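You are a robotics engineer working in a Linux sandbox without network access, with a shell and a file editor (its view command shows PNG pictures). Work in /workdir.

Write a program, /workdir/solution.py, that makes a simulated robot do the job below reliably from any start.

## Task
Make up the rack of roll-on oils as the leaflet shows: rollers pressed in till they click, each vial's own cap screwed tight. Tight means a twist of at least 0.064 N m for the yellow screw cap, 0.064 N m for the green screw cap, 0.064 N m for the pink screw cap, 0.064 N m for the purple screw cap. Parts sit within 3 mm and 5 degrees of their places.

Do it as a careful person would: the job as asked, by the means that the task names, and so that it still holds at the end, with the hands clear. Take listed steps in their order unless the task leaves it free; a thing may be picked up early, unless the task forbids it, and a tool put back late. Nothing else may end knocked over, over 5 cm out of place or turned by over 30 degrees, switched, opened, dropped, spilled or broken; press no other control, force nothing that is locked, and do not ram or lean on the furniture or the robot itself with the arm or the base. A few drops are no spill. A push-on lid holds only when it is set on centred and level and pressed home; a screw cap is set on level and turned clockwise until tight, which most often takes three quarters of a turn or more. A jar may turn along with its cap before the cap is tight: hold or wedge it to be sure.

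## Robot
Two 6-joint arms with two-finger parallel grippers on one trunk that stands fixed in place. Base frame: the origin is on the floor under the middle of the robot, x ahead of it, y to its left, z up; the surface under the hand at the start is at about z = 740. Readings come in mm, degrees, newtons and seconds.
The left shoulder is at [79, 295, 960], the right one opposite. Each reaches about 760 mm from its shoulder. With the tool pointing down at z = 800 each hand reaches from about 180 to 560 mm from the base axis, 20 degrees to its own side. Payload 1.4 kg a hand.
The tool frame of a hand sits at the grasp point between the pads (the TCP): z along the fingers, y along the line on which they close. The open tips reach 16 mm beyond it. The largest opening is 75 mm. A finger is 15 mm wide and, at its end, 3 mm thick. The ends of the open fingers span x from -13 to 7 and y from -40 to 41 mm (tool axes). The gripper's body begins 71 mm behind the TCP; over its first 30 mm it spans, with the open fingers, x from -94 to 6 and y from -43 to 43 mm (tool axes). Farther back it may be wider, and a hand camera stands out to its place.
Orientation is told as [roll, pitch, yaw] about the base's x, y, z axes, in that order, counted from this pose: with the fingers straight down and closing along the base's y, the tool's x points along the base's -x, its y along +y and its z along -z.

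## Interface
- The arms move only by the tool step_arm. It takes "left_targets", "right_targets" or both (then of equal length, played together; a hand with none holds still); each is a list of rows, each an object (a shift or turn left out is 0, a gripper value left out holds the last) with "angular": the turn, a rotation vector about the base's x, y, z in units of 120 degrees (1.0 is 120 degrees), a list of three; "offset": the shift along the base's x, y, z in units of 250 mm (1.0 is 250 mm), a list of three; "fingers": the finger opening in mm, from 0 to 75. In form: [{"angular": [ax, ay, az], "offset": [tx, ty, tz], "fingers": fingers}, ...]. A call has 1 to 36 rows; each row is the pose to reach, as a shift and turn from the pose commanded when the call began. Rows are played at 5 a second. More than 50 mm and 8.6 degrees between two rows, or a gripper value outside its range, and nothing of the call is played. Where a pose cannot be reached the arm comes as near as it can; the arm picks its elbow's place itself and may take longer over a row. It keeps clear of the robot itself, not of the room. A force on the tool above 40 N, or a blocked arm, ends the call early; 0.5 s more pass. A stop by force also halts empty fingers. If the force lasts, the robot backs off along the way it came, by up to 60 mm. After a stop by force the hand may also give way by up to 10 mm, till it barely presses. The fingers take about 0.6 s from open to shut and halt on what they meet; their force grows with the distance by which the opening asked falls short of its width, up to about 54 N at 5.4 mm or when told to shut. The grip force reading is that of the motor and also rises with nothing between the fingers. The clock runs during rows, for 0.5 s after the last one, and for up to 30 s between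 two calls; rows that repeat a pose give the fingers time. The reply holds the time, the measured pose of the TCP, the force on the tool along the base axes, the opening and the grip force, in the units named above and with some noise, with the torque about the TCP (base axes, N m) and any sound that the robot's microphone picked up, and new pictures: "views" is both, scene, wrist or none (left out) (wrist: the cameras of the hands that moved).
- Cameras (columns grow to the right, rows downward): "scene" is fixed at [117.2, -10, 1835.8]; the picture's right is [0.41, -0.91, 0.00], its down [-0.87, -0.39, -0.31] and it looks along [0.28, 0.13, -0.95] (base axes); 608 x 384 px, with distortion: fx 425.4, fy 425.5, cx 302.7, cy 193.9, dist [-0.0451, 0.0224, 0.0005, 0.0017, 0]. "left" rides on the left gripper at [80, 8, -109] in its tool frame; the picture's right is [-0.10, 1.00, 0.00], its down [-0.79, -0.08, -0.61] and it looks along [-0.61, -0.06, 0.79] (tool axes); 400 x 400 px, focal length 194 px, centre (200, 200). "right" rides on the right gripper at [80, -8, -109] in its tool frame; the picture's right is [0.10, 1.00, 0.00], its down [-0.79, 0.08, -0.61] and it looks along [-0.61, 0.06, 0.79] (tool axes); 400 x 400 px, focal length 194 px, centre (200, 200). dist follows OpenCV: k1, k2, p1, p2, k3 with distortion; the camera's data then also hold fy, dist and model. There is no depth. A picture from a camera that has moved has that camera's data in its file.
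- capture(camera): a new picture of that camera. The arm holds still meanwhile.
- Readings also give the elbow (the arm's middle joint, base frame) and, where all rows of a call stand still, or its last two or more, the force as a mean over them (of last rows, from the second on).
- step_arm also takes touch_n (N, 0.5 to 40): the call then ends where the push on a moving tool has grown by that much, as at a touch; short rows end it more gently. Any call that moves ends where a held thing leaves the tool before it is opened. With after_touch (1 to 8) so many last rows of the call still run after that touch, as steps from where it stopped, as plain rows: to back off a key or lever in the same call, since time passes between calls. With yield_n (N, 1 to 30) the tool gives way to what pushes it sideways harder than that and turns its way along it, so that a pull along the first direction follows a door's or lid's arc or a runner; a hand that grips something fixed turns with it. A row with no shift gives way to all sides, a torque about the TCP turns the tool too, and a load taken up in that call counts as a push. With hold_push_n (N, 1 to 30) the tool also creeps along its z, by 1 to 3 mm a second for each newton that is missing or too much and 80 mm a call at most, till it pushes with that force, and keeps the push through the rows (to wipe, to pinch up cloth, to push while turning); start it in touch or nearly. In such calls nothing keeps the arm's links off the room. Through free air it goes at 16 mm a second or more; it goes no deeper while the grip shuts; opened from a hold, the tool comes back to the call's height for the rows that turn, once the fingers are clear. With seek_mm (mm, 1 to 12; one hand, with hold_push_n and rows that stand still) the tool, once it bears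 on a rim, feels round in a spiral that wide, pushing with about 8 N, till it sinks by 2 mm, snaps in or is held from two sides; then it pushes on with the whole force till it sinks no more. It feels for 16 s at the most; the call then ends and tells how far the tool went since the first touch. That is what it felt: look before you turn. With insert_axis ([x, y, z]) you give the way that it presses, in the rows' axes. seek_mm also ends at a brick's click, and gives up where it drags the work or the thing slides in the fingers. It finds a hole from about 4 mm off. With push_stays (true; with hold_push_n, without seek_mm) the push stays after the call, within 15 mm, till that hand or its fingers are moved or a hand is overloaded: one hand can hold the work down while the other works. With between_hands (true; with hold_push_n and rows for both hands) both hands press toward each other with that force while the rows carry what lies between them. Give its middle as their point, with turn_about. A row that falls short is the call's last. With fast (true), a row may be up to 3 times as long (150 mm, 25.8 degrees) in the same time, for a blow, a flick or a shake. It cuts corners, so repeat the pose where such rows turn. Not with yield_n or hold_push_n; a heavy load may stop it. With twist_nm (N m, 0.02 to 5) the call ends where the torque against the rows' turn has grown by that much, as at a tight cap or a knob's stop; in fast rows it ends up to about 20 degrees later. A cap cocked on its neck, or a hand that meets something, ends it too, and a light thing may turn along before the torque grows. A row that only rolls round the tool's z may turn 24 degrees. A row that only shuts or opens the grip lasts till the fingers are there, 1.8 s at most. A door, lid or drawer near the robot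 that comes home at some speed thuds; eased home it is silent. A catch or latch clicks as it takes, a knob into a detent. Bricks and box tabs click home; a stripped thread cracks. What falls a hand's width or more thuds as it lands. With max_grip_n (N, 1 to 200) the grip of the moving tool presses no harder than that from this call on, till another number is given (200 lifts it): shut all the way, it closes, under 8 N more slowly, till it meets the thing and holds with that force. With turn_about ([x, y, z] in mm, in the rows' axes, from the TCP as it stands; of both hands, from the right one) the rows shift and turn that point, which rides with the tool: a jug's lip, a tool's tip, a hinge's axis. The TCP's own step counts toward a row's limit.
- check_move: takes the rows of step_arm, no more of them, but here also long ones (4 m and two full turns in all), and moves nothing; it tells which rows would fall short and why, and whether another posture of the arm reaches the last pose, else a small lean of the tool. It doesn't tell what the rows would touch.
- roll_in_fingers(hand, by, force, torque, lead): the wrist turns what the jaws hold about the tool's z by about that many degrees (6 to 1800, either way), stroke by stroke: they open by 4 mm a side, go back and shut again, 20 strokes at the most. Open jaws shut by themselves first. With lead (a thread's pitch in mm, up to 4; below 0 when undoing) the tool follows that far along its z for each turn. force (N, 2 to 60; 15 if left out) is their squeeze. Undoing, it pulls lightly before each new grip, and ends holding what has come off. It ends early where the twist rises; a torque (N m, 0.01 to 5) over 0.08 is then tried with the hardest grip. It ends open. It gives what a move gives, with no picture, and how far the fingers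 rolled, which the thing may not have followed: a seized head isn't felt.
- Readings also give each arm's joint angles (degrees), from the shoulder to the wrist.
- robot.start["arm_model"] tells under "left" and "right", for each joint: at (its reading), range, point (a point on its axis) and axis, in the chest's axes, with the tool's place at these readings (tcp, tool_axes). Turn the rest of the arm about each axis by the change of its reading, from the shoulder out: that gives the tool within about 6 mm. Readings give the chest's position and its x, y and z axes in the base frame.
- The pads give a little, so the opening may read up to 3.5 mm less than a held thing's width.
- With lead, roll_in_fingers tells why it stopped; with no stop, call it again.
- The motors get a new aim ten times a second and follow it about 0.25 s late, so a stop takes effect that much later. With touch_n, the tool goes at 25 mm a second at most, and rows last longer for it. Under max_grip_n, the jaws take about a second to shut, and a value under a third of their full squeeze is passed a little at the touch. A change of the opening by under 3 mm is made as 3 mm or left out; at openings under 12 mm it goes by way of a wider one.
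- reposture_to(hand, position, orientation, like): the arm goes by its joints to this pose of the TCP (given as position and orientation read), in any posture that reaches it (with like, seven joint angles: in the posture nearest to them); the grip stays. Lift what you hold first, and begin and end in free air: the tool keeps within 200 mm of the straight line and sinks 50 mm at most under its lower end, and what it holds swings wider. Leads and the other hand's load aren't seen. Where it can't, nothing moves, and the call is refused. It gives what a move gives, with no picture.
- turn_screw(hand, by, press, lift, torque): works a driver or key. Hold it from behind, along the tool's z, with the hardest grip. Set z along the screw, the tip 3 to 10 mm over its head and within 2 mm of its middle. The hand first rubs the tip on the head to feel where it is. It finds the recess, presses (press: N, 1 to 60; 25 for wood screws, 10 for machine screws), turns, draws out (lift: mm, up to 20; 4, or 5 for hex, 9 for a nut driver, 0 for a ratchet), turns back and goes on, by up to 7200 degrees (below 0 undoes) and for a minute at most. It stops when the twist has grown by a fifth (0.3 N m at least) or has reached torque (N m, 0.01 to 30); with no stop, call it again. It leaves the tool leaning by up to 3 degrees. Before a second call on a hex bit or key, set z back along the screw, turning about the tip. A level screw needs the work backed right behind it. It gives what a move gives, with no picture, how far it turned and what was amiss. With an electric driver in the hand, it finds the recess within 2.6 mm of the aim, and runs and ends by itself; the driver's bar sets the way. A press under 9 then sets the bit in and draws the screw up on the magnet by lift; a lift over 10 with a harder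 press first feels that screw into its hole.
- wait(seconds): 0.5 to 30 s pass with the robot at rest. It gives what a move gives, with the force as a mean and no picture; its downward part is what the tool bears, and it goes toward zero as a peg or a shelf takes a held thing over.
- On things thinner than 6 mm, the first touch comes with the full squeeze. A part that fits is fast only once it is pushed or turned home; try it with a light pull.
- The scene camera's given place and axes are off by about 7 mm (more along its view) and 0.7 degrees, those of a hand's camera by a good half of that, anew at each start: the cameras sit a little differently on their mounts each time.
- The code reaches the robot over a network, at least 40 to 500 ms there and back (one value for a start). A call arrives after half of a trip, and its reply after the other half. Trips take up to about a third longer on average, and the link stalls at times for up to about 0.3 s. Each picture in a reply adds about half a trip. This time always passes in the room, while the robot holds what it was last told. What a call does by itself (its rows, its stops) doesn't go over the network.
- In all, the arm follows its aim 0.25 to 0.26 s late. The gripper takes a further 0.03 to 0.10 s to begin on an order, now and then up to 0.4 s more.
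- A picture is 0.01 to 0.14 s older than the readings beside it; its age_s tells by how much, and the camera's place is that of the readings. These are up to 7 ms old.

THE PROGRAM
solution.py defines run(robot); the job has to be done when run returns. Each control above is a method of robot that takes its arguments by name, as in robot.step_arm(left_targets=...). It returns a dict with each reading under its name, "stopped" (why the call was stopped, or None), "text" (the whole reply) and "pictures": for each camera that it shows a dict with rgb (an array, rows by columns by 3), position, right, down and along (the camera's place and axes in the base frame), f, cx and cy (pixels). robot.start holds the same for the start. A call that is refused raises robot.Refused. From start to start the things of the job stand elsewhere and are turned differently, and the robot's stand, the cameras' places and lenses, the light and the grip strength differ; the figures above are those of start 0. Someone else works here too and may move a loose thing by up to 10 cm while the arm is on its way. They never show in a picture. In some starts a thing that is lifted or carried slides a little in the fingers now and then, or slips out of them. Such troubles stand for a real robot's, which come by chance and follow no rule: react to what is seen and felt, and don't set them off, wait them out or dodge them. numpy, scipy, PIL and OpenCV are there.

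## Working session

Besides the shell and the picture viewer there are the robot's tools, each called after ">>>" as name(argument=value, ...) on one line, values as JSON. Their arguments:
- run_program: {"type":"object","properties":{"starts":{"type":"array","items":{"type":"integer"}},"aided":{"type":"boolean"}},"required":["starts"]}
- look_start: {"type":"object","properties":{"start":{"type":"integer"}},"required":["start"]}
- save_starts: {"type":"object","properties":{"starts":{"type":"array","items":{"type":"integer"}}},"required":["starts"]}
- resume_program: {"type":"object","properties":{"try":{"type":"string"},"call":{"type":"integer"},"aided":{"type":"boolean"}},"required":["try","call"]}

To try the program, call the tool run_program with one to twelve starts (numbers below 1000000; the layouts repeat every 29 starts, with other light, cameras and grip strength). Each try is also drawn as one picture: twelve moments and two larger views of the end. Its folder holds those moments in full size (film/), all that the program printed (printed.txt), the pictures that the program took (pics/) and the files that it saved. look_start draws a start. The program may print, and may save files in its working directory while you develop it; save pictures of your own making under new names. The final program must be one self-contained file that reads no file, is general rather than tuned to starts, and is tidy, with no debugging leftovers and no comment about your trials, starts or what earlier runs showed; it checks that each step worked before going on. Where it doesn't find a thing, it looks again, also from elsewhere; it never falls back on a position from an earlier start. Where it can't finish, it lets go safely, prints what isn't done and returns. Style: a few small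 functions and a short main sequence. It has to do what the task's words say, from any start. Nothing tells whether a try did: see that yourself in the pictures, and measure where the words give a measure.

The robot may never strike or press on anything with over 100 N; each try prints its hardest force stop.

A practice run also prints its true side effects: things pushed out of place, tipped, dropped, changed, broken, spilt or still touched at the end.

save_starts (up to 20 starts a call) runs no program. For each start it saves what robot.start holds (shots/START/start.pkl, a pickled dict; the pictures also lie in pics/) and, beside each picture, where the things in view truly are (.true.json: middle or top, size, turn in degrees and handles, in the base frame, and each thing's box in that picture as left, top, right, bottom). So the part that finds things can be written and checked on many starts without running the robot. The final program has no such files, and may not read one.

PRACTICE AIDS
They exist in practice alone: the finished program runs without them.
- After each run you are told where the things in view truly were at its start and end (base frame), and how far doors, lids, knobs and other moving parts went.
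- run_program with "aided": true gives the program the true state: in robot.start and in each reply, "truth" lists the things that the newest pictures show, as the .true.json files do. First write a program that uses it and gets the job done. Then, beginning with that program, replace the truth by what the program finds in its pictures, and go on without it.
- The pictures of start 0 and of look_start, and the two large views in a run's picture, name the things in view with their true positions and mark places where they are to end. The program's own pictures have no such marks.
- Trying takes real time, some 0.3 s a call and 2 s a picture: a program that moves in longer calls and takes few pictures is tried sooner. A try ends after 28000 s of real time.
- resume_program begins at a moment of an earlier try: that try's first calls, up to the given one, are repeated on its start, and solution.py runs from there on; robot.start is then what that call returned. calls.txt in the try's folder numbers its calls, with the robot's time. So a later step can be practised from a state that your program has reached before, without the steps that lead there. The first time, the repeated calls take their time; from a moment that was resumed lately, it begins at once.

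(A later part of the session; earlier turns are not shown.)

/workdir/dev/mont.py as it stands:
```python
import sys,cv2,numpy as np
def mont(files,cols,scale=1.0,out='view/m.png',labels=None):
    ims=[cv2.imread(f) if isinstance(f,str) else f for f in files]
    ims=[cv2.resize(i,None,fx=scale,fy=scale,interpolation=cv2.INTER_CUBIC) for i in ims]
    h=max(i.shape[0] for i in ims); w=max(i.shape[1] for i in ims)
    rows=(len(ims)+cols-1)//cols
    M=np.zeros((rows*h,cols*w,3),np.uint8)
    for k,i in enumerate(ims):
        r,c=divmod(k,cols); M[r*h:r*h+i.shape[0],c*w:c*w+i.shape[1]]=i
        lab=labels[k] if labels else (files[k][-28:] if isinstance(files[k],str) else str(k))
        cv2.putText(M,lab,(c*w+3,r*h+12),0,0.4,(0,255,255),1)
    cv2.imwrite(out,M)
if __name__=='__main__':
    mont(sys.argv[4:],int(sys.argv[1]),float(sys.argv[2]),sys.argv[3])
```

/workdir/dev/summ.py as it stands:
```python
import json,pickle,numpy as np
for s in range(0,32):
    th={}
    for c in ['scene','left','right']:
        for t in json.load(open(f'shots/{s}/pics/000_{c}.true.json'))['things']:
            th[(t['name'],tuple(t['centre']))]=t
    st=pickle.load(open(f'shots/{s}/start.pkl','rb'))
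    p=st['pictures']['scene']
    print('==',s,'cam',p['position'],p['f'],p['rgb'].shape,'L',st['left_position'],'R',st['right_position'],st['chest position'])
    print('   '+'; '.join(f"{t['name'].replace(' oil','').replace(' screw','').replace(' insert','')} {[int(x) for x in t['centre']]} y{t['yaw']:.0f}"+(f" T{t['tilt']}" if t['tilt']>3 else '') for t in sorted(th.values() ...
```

View /workdir/view/m.png

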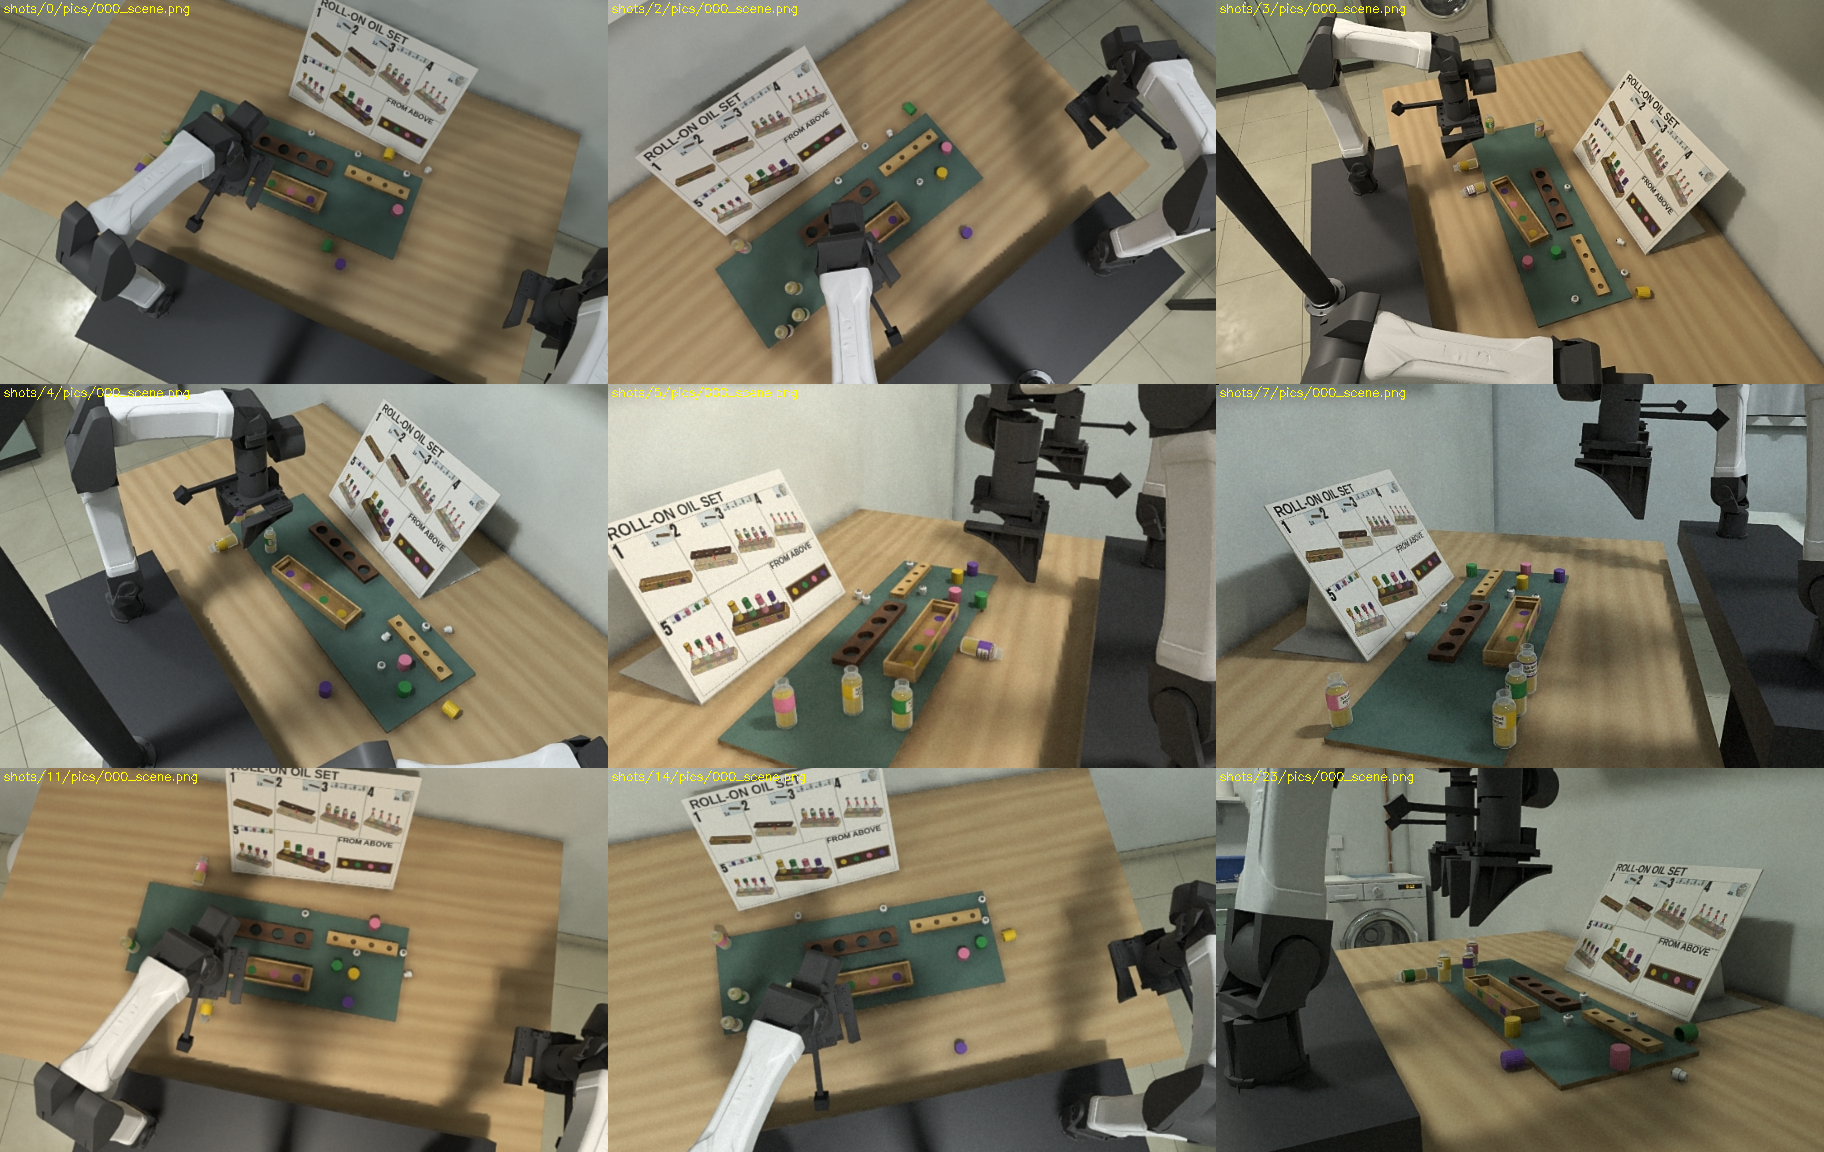

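```bash
cd /workdir; cat > solution.py <<'E'
import numpy as np, os, sys, time
from scipy.spatial.transform import Rotation as Rot
R0=np.diag([-1.,1,-1])
def rot(rpy): return Rot.from_euler('xyz',rpy,degrees=True).as_matrix()@R0
class H:
    def __init__(s,robot,h):
        s.r=robot;s.h=h;s.p=np.array(robot.start[h+'_position']);s.R=rot(robot.start[h+'_orientation'])
    def go(s,p,rpy,f=None,views=None,**k):
        p=np.array(p,float);R=rot(rpy);d=p-s.p;w=Rot.from_matrix(R@s.R.T).as_rotvec(degrees=True)
        n=max(1,int(np.ceil(max(np.linalg.norm(d)/30,np.linalg.norm(w)/6))))
        rows=[{'offset':list(d*i/n/250),'angular':list(w*i/n/120)} for i in list(range(1,n+1))+[n,n]]
        if f is not None:
            for r in rows:r['fingers']=f
        if views:k['views']=views
        o=s.r.step_arm(**{s.h+'_targets':rows},**k)
        s.p=p;s.R=R
        print('CMD',p,rpy);print(o['text']);return o
def run(robot):
    print(os.getcwd(),os.listdir('.'),sys.version,[a for a in dir(robot) if a[0]!='_'])
    print(robot.start.keys())
    L=H(robot,'left');R=H(robot,'right')
    o=L.go([560,100,1000],[0,-50,0],views='both')
    print(o.keys(), o.get('truth'))
    L.go([700,100,1050],[0,-50,0],views='wrist')
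    L.go([700,20,1050],[0,-50,0],views='wrist')
    L.go([700,60,980],[0,-55,0],views='wrist')
    L.go([520,180,900],[0,0,0],views='wrist')
    L.go([520,180,830],[0,0,0],views='wrist')
    L.go([600,180,830],[0,0,0],views='wrist')
    L.go([600,420,900],[0,0,0],views='wrist')
    L.go([500,420,900],[0,0,0],views='wrist',f=0)
    R.go([560,-100,900],[0,0,0],views='wrist')
    R.go([620,-100,830],[0,0,0],views='wrist')
    R.go([614,-113,790],[0,0,0],views='both',f=35)
E
```

```text
(no output)
```

>>> run_program(starts=[0], aided=true)

```text
start 0: the program ran to its end; ended at 25 s after 12 calls; force stops 0; side effects: none; picture: runs/004_start0/film.png
truly, at the start (base frame, mm): bamboo base middle [445.0, 180.0, 763.0], turned -90.0 degrees; hole plate middle [545.0, 190.0, 756.0], turned -90.0 degrees; yellow oil vial middle [449.0, 343.0, 786.0], turned 5.0 degrees; green oil vial middle [436.0, 510.0, 786.0], turned 180.0 degrees; pink oil vial middle [560.0, 422.0, 786.0], turned -50.0 degrees; purple oil vial middle [345.0, 548.0, 754.0], turned -92.0 degrees; roller insert middle [614.0, 27.0, 760.0], turned 141.0 degrees; yellow screw cap middle [652.0, -51.0, 753.0], turned -89.0 degrees; roller insert middle [621.0, 168.0, 760.0], turned -127.0 degrees; green screw cap middle [349.0, 7.0, 753.0], turned 92.0 degrees; roller insert middle [614.0, -113.0, 760.0], turned -22.0 degrees; pink screw cap middle [506.0, -123.0, 763.0], turned 4.0 degrees; roller insert middle [656.0, -164.0, 748.0], turned 71.0 degrees; purple screw cap middle [319.0, -41.0, 754.0], turned 16.0 degrees; oil board middle [505.0, 180.0, 744.0], turned -90.0 degrees; roller block middle [560.0, -48.0, 755.0], turned -90.0 degrees
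truly, at the end (base frame, mm): bamboo base middle [445.0, 180.0, 763.0], turned -90.0 degrees; hole plate middle [545.0, 190.0, 756.0], turned -90.0 degrees; yellow oil vial middle [449.0, 343.0, 786.0], turned 6.0 degrees; green oil vial middle [436.0, 510.0, 786.0], turned 180.0 degrees; pink oil vial middle [560.0, 422.0, 786.0], turned -50.0 degrees; roller insert middle [614.0, 27.0, 760.0], turned 141.0 degrees; yellow screw cap middle [652.0, -51.0, 753.0], turned -89.0 degrees; roller insert middle [621.0, 168.0, 760.0], turned -127.0 degrees; green screw cap middle [349.0, 7.0, 753.0], turned 92.0 degrees; roller insert middle [614.0, -113.0, 760.0], turned -22.0 degrees; pink screw cap middle [506.0, -123.0, 763.0], turned 4.0 degrees; roller insert middle [656.0, -164.0, 748.0], turned 71.0 degrees; purple screw cap middle [319.0, -41.0, 754.0], turned 16.0 degrees; roller block middle [560.0, -48.0, 755.0], turned -90.0 degrees; oil board middle [505.0, 180.0, 744.0], turned -90.0 degrees; oil leaflet middle [783.0, 59.0, 873.0], turned -97.0 degrees
 -6.8]
left_elbow: [234.0, 322.1, 1173.9]
right_position: [490.0, -185.9, 926.7]
right_orientation: [0.5, -2.2, 0.0]
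right_ft_force: [-6.9, -1.9, -2.1]
right_wrist_torque: [0.03, -0.12, 0.03]
right_grip_width: 75.1
right_grip_force: 0.0
right_joint angles: [13.6, 53.0, 0.0, 39.5, 85.2, 90.0, 13.6]
right_elbow: [283.9, -246.2, 1119.0]
right hand out of reach, approached as far as the arm can: row 11 (row 11: joint 4 at its end (1 is at the shoulder); short by 29.0 mm and 0.0 degrees)
right joints allow a turn about the tool's z of: [100.0, -130.0]
chest position: [0.0, -0.0, 959.9]
chest axes: [[1.0, 0.0, 0.0], [0.0, 1.0, 0.0], [0.0, 0.0, 1.0]]
stops so far: 1
CMD [ 620. -100.  830.] [0, 0, 0]
time_s: 22.8
left_position: [444.4, 356.3, 852.9]
left_orientation: [1.0, -4.0, 0.5]
left_ft_force: [-3.5, -0.5, -1.0]
left_wrist_torque: [0.01, -0.05, 0.0]
left_grip_width: 0.0
left_grip_force: 39.7
left_joint angles: [-7.3, 36.0, 0.0, 85.8, 54.2, 90.5, -6.8]
left_elbow: [234.0, 322.1, 1173.9]
right_position: [512.1, -182.3, 904.7]
right_orientation: [0.9, -3.9, -0.2]
right_ft_force: [-3.3, -0.4, -1.3]
right_wrist_torque: [0.04, -0.23, 0.01]
right_grip_width: 75.1
right_grip_force: 0.0
right_joint angles: [13.4, 58.9, 0.0, 33.2, 83.9, 90.1, 13.5]
right_elbow: [299.0, -243.0, 1095.9]
right hand out of reach, approached as far as the arm can: row 2 (row 2: joint 4 at its end (1 is at the shoulder); short by 23.0 mm and 0.0 degrees)
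right joints allow a turn about the tool's z of: [100.0, -130.0]
chest position: [0.0, -0.0, 959.9]
chest axes: [[1.0, 0.0, 0.0], [0.0, 1.0, 0.0], [0.0, 0.0, 1.0]]
stops so far: 1
CMD [ 614. -113.  790.] [0, 0, 0]
time_s: 24.5
left_position: [444.6, 356.3, 852.9]
left_orientation: [1.0, -4.0, 0.5]
left_ft_force: [-3.4, -0.7, 0.0]
left_mean force: [-3.95, -0.28, -0.3]
left_wrist_torque: [-0.02, -0.03, -0.01]
left_grip_width: 0.0
left_grip_force: 40.0
left_joint angles: [-7.3, 36.0, 0.0, 85.7, 54.2, 90.5, -6.8]
left_elbow: [234.0, 322.1, 1173.9]
right_position: [490.3, -197.9, 864.0]
right_orientation: [-0.1, 0.0, -0.2]
right_ft_force: [1.3, 1.1, -0.2]
right_mean force: [4.2, 1.36, 0.26]
right_wrist_torque: [0.0, 0.01, 0.02]
right_grip_width: 35.0
right_grip_force: 0.2
right_joint angles: [12.1, 53.9, 0.0, 52.5, 73.6, 90.1, 12.3]
right_elbow: [288.0, -250.9, 1116.0]
right joints allow a turn about the tool's z of: [110.0, -130.0]
chest position: [0.0, -0.0, 959.9]
chest axes: [[1.0, 0.0, 0.0], [0.0, 1.0, 0.0], [0.0, 0.0, 1.0]]
stops so far: 1
```

```bash
cd /workdir; ls . runs/004_start0 runs/004_start0/pics; cat runs/004_start0/calls.txt | cut -c1-200; grep -v -E "chest|elbow|torque|grip_force" runs/004_start0/printed.txt | cut -c1-300 | grep -E "CMD|reach|stop|position|orientation|^/|dict" | head -90
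```

```text
.:
dev
pics
runs
shots
solution.py
start0
view

runs/004_start0:
calls.txt
film
film.png
pics
printed.txt
solution.py

runs/004_start0/pics:
000_left.json
000_left.png
000_right.json
000_right.png
000_scene.json
000_scene.png
001_left.json
001_left.png
001_scene.json
001_scene.png
002_left.json
002_left.png
003_left.json
003_left.png
004_left.json
004_left.png
005_left.json
005_left.png
007_left.json
007_left.png
008_left.json
008_left.png
009_left.json
009_left.png
011_left.json
011_left.png
012_right.json
012_right.png
014_right.json
014_right.png
015_right.json
015_right.png
015_scene.json
015_scene.png
1 3.0 s step_arm
2 4.6 s step_arm
3 5.6 s step_arm
4 7.5 s step_arm
5 10.7 s step_arm
6 12.5 s step_arm
7 14.4 s step_arm
8 16.5 s step_arm
9 18.6 s step_arm
10 21.6 s step_arm
11 22.8 s step_arm
12 24.5 s step_arm
/workdir/runs/004_start0 ['.link', 'solution.py', 'printed.txt', 'pics'] 3.13.15 (main, Aug  5 2026, 12:25:43) [GCC 15.3.0] ['Refused', 'start']
CMD [ 560.  100. 1000.] [0, -50, 0]
left_position: [557.8, 101.7, 998.4]
left_orientation: [-0.2, -49.5, 0.3]
right_position: [294.3, -408.2, 994.3]
right_orientation: [-0.7, 0.3, 0.0]
CMD [ 700.  100. 1050.] [0, -50, 0]
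left_position: [638.8, 100.6, 1025.6]
left_orientation: [0.4, -49.5, -0.1]
left hand out of reach, approached as far as the arm can: row 3 (row 3: the arm is stretched; short by 4.0 mm and 0.0 degrees)
right_position: [294.3, -408.1, 994.3]
right_orientation: [-0.7, 0.3, 0.0]
CMD [ 700.   20. 1050.] [0, -50, 0]
left_position: [639.3, 98.7, 1012.2]
left_orientation: [1.3, -48.1, -0.9]
left hand out of reach, approached as far as the arm can: row 1 (row 1: the arm is stretched; short by 24.0 mm and 0.0 degrees)
right_position: [294.3, -408.2, 994.3]
right_orientation: [-0.7, 0.3, 0.0]
CMD [700.  60. 980.] [0, -55, 0]
left_position: [638.9, 136.7, 970.6]
left_orientation: [-1.5, -57.0, 1.5]
right_position: [294.3, -408.1, 994.3]
right_orientation: [-0.7, 0.3, 0.0]
CMD [520. 180. 900.] [0, 0, 0]
left_position: [459.4, 256.5, 880.5]
left_orientation: [0.2, -0.7, 0.2]
right_position: [294.3, -408.1, 994.3]
right_orientation: [-0.7, 0.3, 0.0]
CMD [520. 180. 830.] [0, 0, 0]
left_position: [460.4, 257.5, 810.6]
left_orientation: [0.2, -0.5, 0.2]
right_position: [294.3, -408.2, 994.3]
right_orientation: [-0.7, 0.3, 0.0]
CMD [600. 180. 830.] [0, 0, 0]
left_position: [533.3, 256.9, 799.0]
left_orientation: [0.4, 2.1, 0.1]
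right_position: [294.3, -408.2, 994.3]
right_orientation: [-0.7, 0.3, 0.0]
CMD [600. 420. 900.] [0, 0, 0]
left_position: [558.3, 358.8, 870.7]
left_orientation: [1.5, -7.7, 0.2]
left hand out of reach, approached as far as the arm can: row 4 (row 4: joint 4 at its end (1 is at the shoulder); short by 8.0 mm and 0.0 degrees)
right_position: [294.3, -408.2, 994.3]
right_orientation: [-0.7, 0.3, 0.0]
stops so far: 1
stopped in row 5 (left hand): the arm was blocked; the commanded pose is now the measured one
CMD [500. 420. 900.] [0, 0, 0]
left_position: [446.0, 356.4, 855.1]
left_orientation: [1.1, -4.9, 0.5]
right_position: [294.3, -408.1, 994.3]
right_orientation: [-0.7, 0.3, 0.0]
stops so far: 1
CMD [ 560. -100.  900.] [0, 0, 0]
left_position: [444.4, 356.0, 852.8]
left_orientation: [1.0, -4.0, 0.4]
right_position: [490.0, -185.9, 926.7]
right_orientation: [0.5, -2.2, 0.0]
right hand out of reach, approached as far as the arm can: row 11 (row 11: joint 4 at its end (1 is at the shoulder); short by 29.0 mm and 0.0 degrees)
stops so far: 1
CMD [ 620. -100.  830.] [0, 0, 0]
left_position: [444.4, 356.3, 852.9]
left_orientation: [1.0, -4.0, 0.5]
right_position: [512.1, -182.3, 904.7]
right_orientation: [0.9, -3.9, -0.2]
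right hand out of reach, approached as far as the arm can: row 2 (row 2: joint 4 at its end (1 is at the shoulder); short by 23.0 mm and 0.0 degrees)
stops so far: 1
CMD [ 614. -113.  790.] [0, 0, 0]
left_position: [444.6, 356.3, 852.9]
left_orientation: [1.0, -4.0, 0.5]
right_position: [490.3, -197.9, 864.0]
right_orientation: [-0.1, 0.0, -0.2]
stops so far: 1
```

View /workdir/runs/004_start0/film.png

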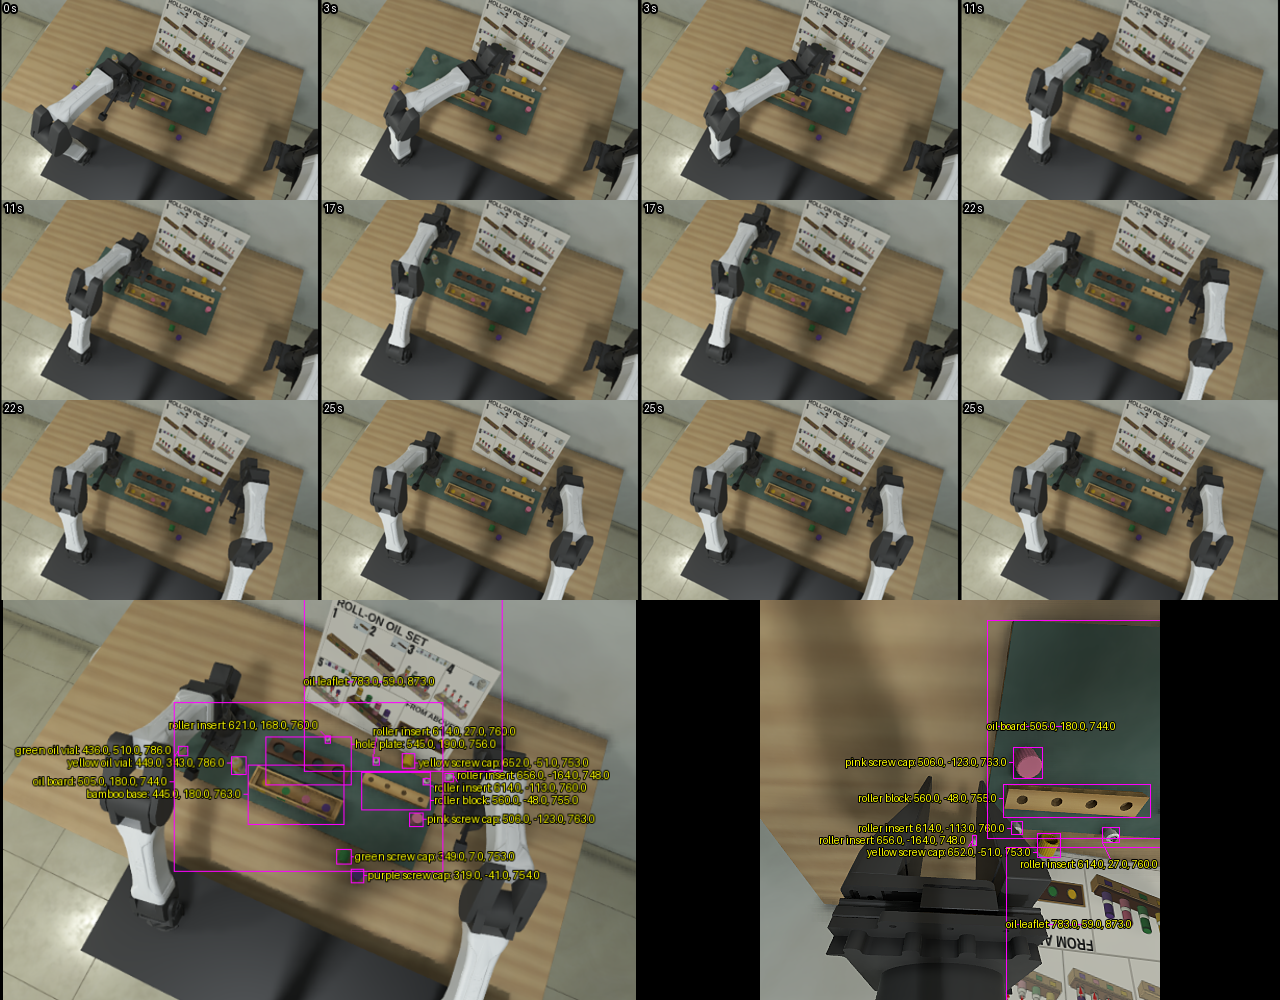

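```bash
cd /workdir; python3 -c "
import cv2,sys
sys.path.insert(0,'dev')
from mont import mont
ims=[cv2.rotate(cv2.imread(f'runs/004_start0/pics/{k}_left.png'),cv2.ROTATE_180) for k in ['001','002','003','004']]
mont(ims,2,2.0,'view/m.png')
mont([f'runs/004_start0/pics/{k}.png' for k in ['005_left','007_left','008_left','011_left','014_right','015_right']],3,1.5,'view/a.png')
"
```

```text
(no output)
```

View /workdir/view/m.png

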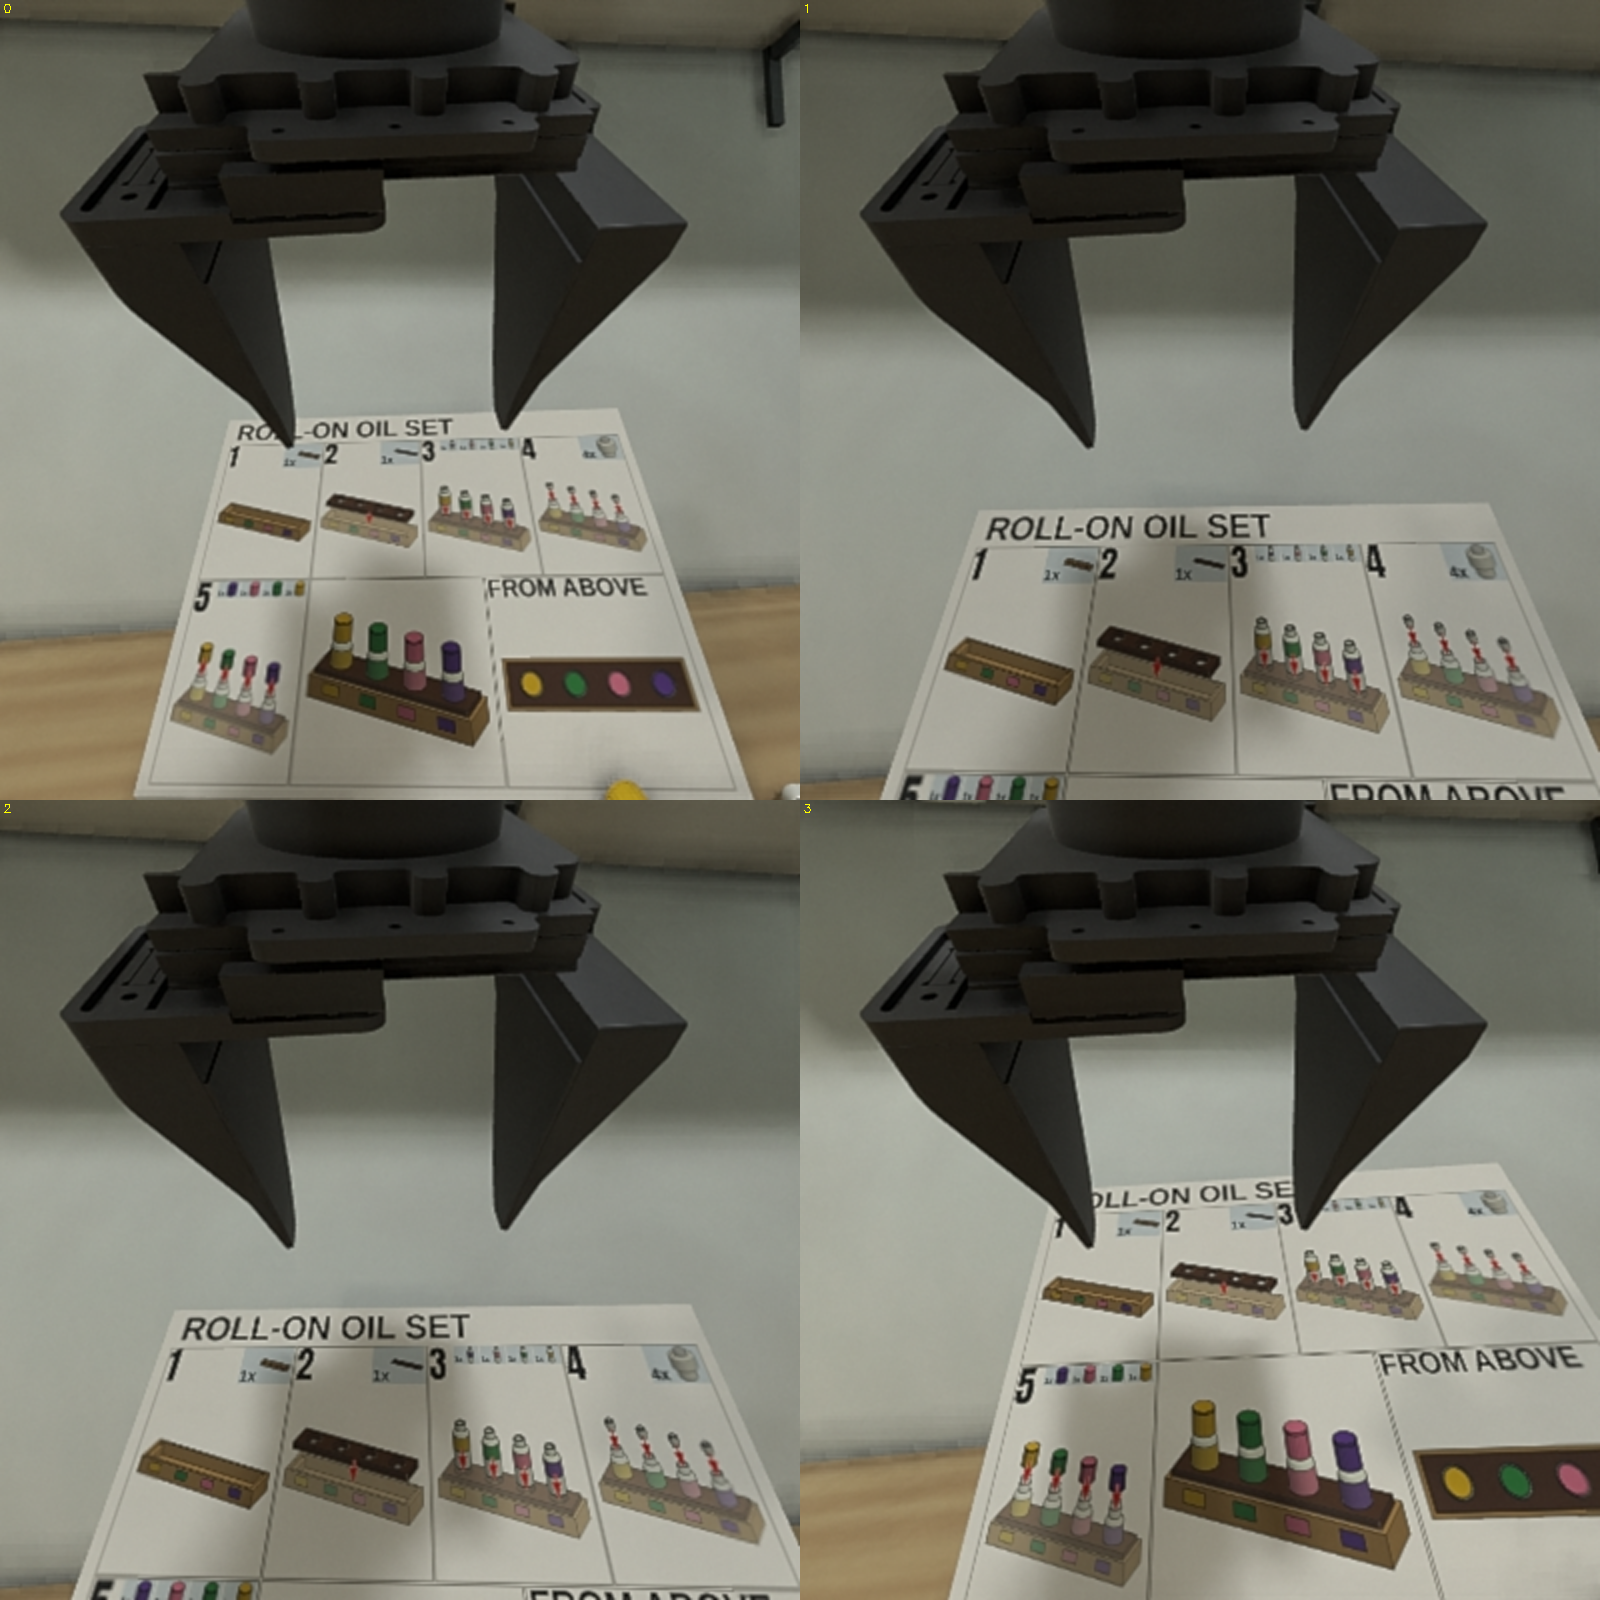

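View /workdir/view/a.png

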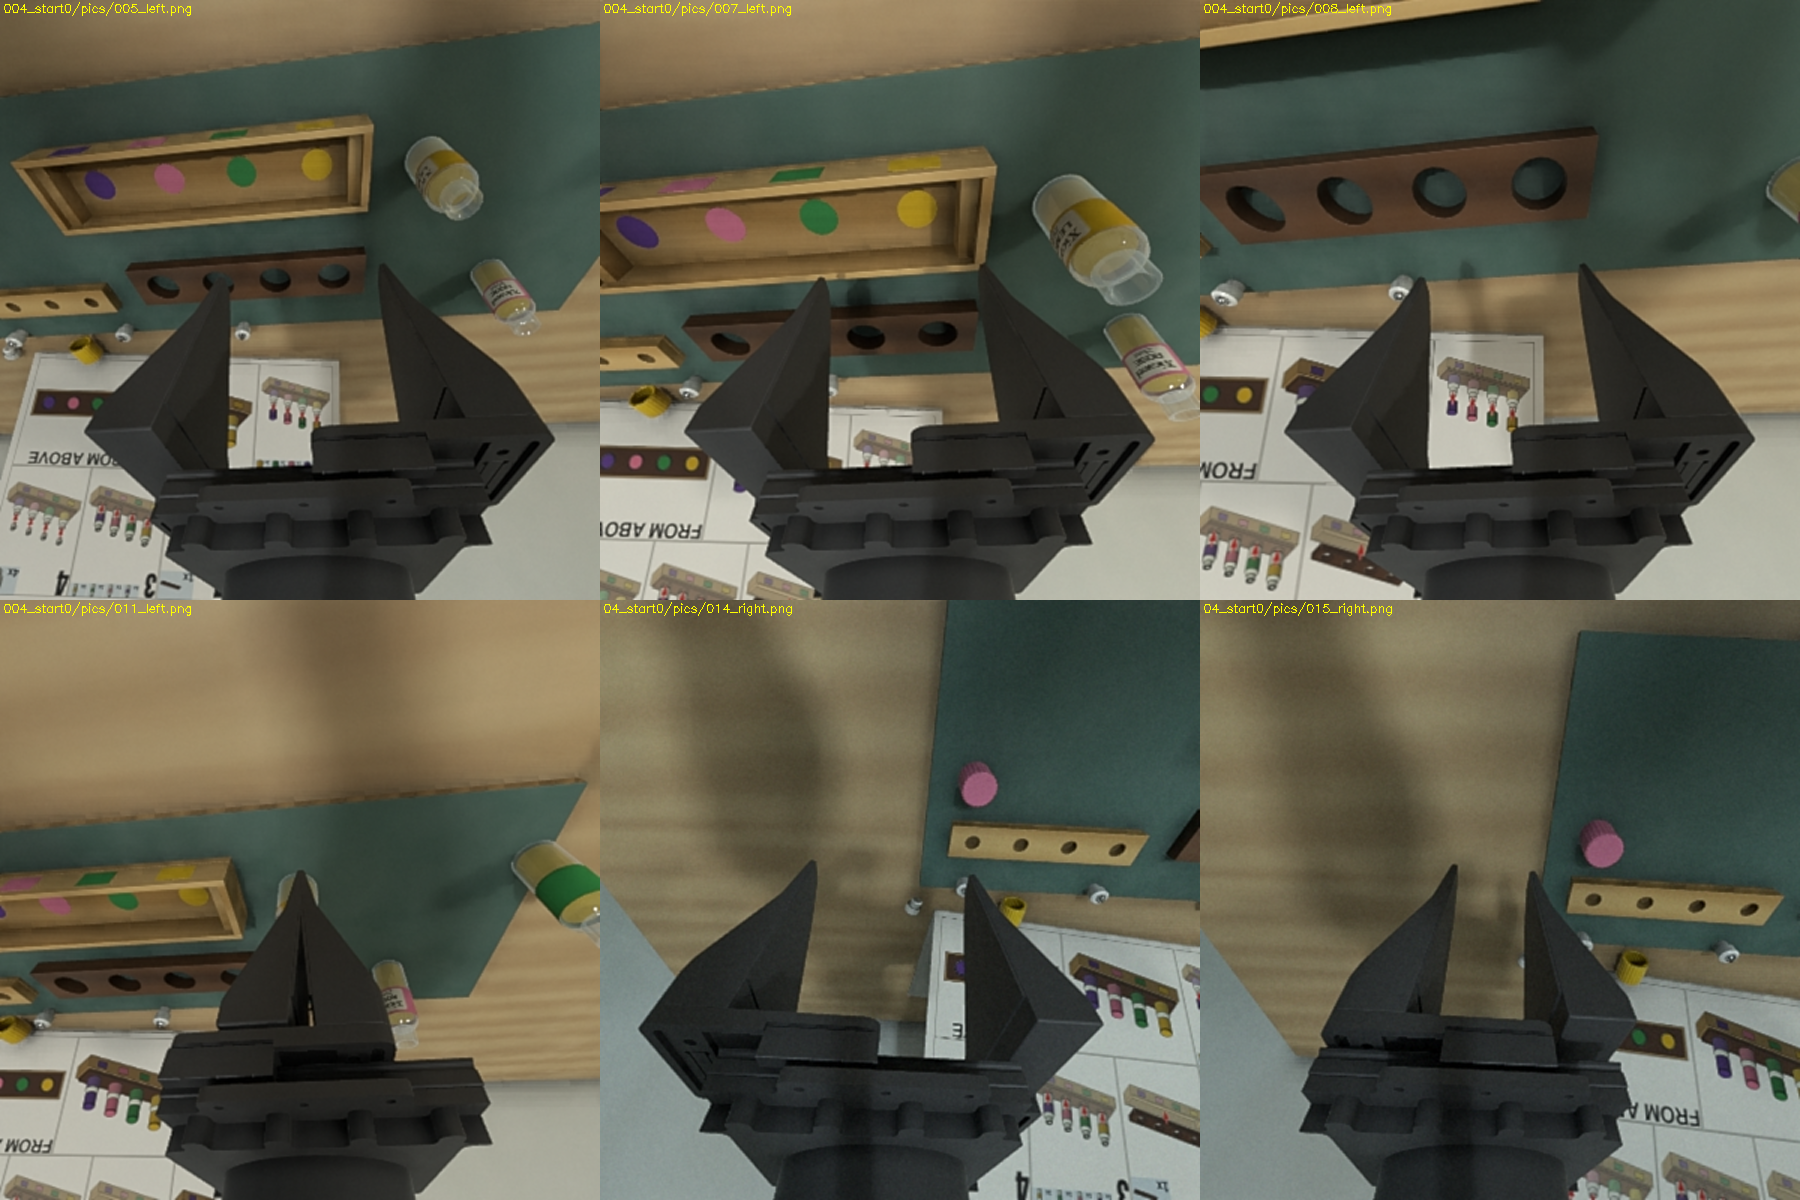

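```bash
cd /workdir
cat > dev/kin0.py <<'E'
import pickle,numpy as np
from scipy.spatial.transform import Rotation as Rot
np.set_printoptions(precision=2,suppress=True,linewidth=160)
for s in [0,1,2,7,23]:
  st=pickle.load(open(f'/workdir/shots/{s}/start.pkl','rb'))
  for h in ['left','right']:
    m=st['arm_model'][h]; idx=[0,1,3,4,5,6]
    P=np.array(m['point'])[idx];A=np.array(m['axis'])[idx];at=np.array(m['at'])[idx]
    A/=np.linalg.norm(A,axis=1)[:,None]
    tcp=np.array(m['tcp']);T=np.array(m['tool_axes'])
    q=np.array([0,0,90,90,90,0.])
    pts=list(P)+[tcp];ax=list(A)+list(T)
    for i in range(6):
        R=Rot.from_rotvec(ax[i]*np.radians(q[i]-at[i])).as_matrix()
        for j in range(i+1,7): pts[j]=pts[i]+R@(pts[j]-pts[i])
        for j in range(i+1,9): ax[j]=R@ax[j]
    print(s,h,np.array(pts).ravel()); 
    if s==0:print(np.array(ax))
    p=st['pictures'][h]
    R=Rot.from_euler('xyz',st[h+'_orientation'],degrees=True).as_matrix()@np.diag([-1,1,-1])
    print('   cam',R.T@(p['position']-st[h+'_position']),(R.T@np.array([p['right'],p['down'],p['along']]).T).T.ravel()*100,p['f'],p['cx'],p['cy'],p.get('dist'))
E
python3 dev/kin0.py
```

```text
0 left [ 60.   300.   -40.9   80.04 299.96   0.    80.07 299.97 263.96 324.99 300.   324.   364.55 299.98 249.98 325.02 300.03 214.69 280.99 300.    83.69]
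[[ 0.  0. -1.]
 [-0.  1.  0.]
 [-0.  1. -0.]
 [-0.  1. -0.]
 [ 1. -0. -0.]
 [ 0. -0.  1.]
 [-1.  0.  0.]
 [ 0.  1.  0.]
 [-0.  0. -1.]]
   cam [  80.57    8.33 -110.46] [ -9.74  99.53   0.   -78.7   -7.7  -61.21 -60.91  -5.96  79.08] 194.1 200.0 200.0 None
0 right [  60.   -300.    -40.9    80.   -299.98    0.     80.06 -299.99  263.98  324.97 -299.98  323.94  364.58 -300.03  250.    324.99 -299.99  214.64  280.98
 -300.06   83.66]
[[ 0.  0.  1.]
 [ 0.  1.  0.]
 [ 0.  1.  0.]
 [ 0.  1.  0.]
 [-1.  0.  0.]
 [ 0.  0. -1.]
 [-1.  0. -0.]
 [ 0.  1.  0.]
 [ 0.  0. -1.]]
   cam [  79.97  -10.33 -108.96] [  9.77  99.52  -0.03 -78.71   7.71 -61.19 -60.9    6.01  79.09] 194.1 200.0 200.0 None
1 left [ 60.   300.   -40.9   80.   299.92   0.    80.   299.98 264.01 324.99 299.98 323.99 364.49 300.04 250.01 325.02 300.03 214.68 281.03 299.97  83.66]
   cam [  80.46    8.39 -110.31] [ -9.78  99.52  -0.13 -78.67  -7.81 -61.25 -60.96  -5.89  79.05] 194.1 200.0 200.0 None
1 right [  60.   -300.    -40.9    79.97 -300.      0.     79.93 -299.98  264.04  325.01 -299.93  324.02  364.5  -299.97  250.04  325.02 -300.01  214.72  280.96
 -299.97   83.7 ]
   cam [  80.64  -10.12 -108.8 ] [  9.8   99.51  -0.01 -78.73   7.75 -61.17 -60.88   6.    79.11] 194.1 200.0 200.0 None
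2 left [ 60.   300.   -40.9   80.03 299.96  -0.    80.02 300.02 263.97 325.   299.99 323.99 364.51 299.96 249.94 324.98 300.03 214.69 280.99 299.98  83.71]
   cam [  80.36    8.2  -109.65] [ -9.82  99.52   0.14 -78.73  -7.68 -61.18 -60.86  -6.11  79.11] 194.1 200.0 200.0 None
2 right [  60.   -300.    -40.9    80.01 -300.01   -0.     80.02 -300.02  264.03  325.06 -299.98  324.    364.47 -300.04  250.01  325.03 -299.97  214.69  281.
 -299.97   83.69]
   cam [  77.94   -9.22 -107.13] [  9.63  99.54   0.03 -78.69   7.63 -61.24 -60.96   5.87  79.06] 194.1 200.0 200.0 None
7 left [ 60.   300.   -40.9   79.99 299.99  -0.    79.94 299.99 264.02 325.03 300.01 324.02 364.54 300.03 249.99 324.97 300.05 214.72 280.94 299.99  83.69]
   cam [  80.28    8.8  -110.48] [ -9.67  99.54   0.1  -78.66  -7.58 -61.27 -60.98  -6.    79.02] 194.1 200.0 200.0 None
7 right [  60.   -300.    -40.9    79.98 -300.04    0.     80.   -300.02  263.98  324.95 -299.97  323.99  364.51 -300.03  250.03  324.97 -299.96  214.68  280.95
 -300.02   83.74]
   cam [  82.01   -9.75 -108.75] [  9.78  99.52   0.11 -78.65   7.81 -61.28 -60.99   5.9   79.03] 194.1 200.0 200.0 None
23 left [ 60.   300.   -40.9   79.97 299.98   0.    80.05 299.96 264.   325.03 299.97 324.   364.53 300.   250.03 325.   300.02 214.7  280.96 299.95  83.74]
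   cam [  80.32    8.08 -110.09] [ -9.53  99.54  -0.08 -78.7   -7.59 -61.22 -60.96  -5.78  79.07] 194.1 200.0 200.0 None
23 right [  60.   -300.    -40.9    80.04 -299.95    0.     79.93 -299.99  263.97  324.98 -300.01  324.02  364.5  -300.04  250.03  324.98 -300.01  214.72  281.01
 -300.02   83.77]
   cam [  80.77   -9.28 -108.73] [  9.91  99.52   0.02 -78.64   7.85 -61.27 -60.97   6.04  79.03] 194.1 200.0 200.0 None
```

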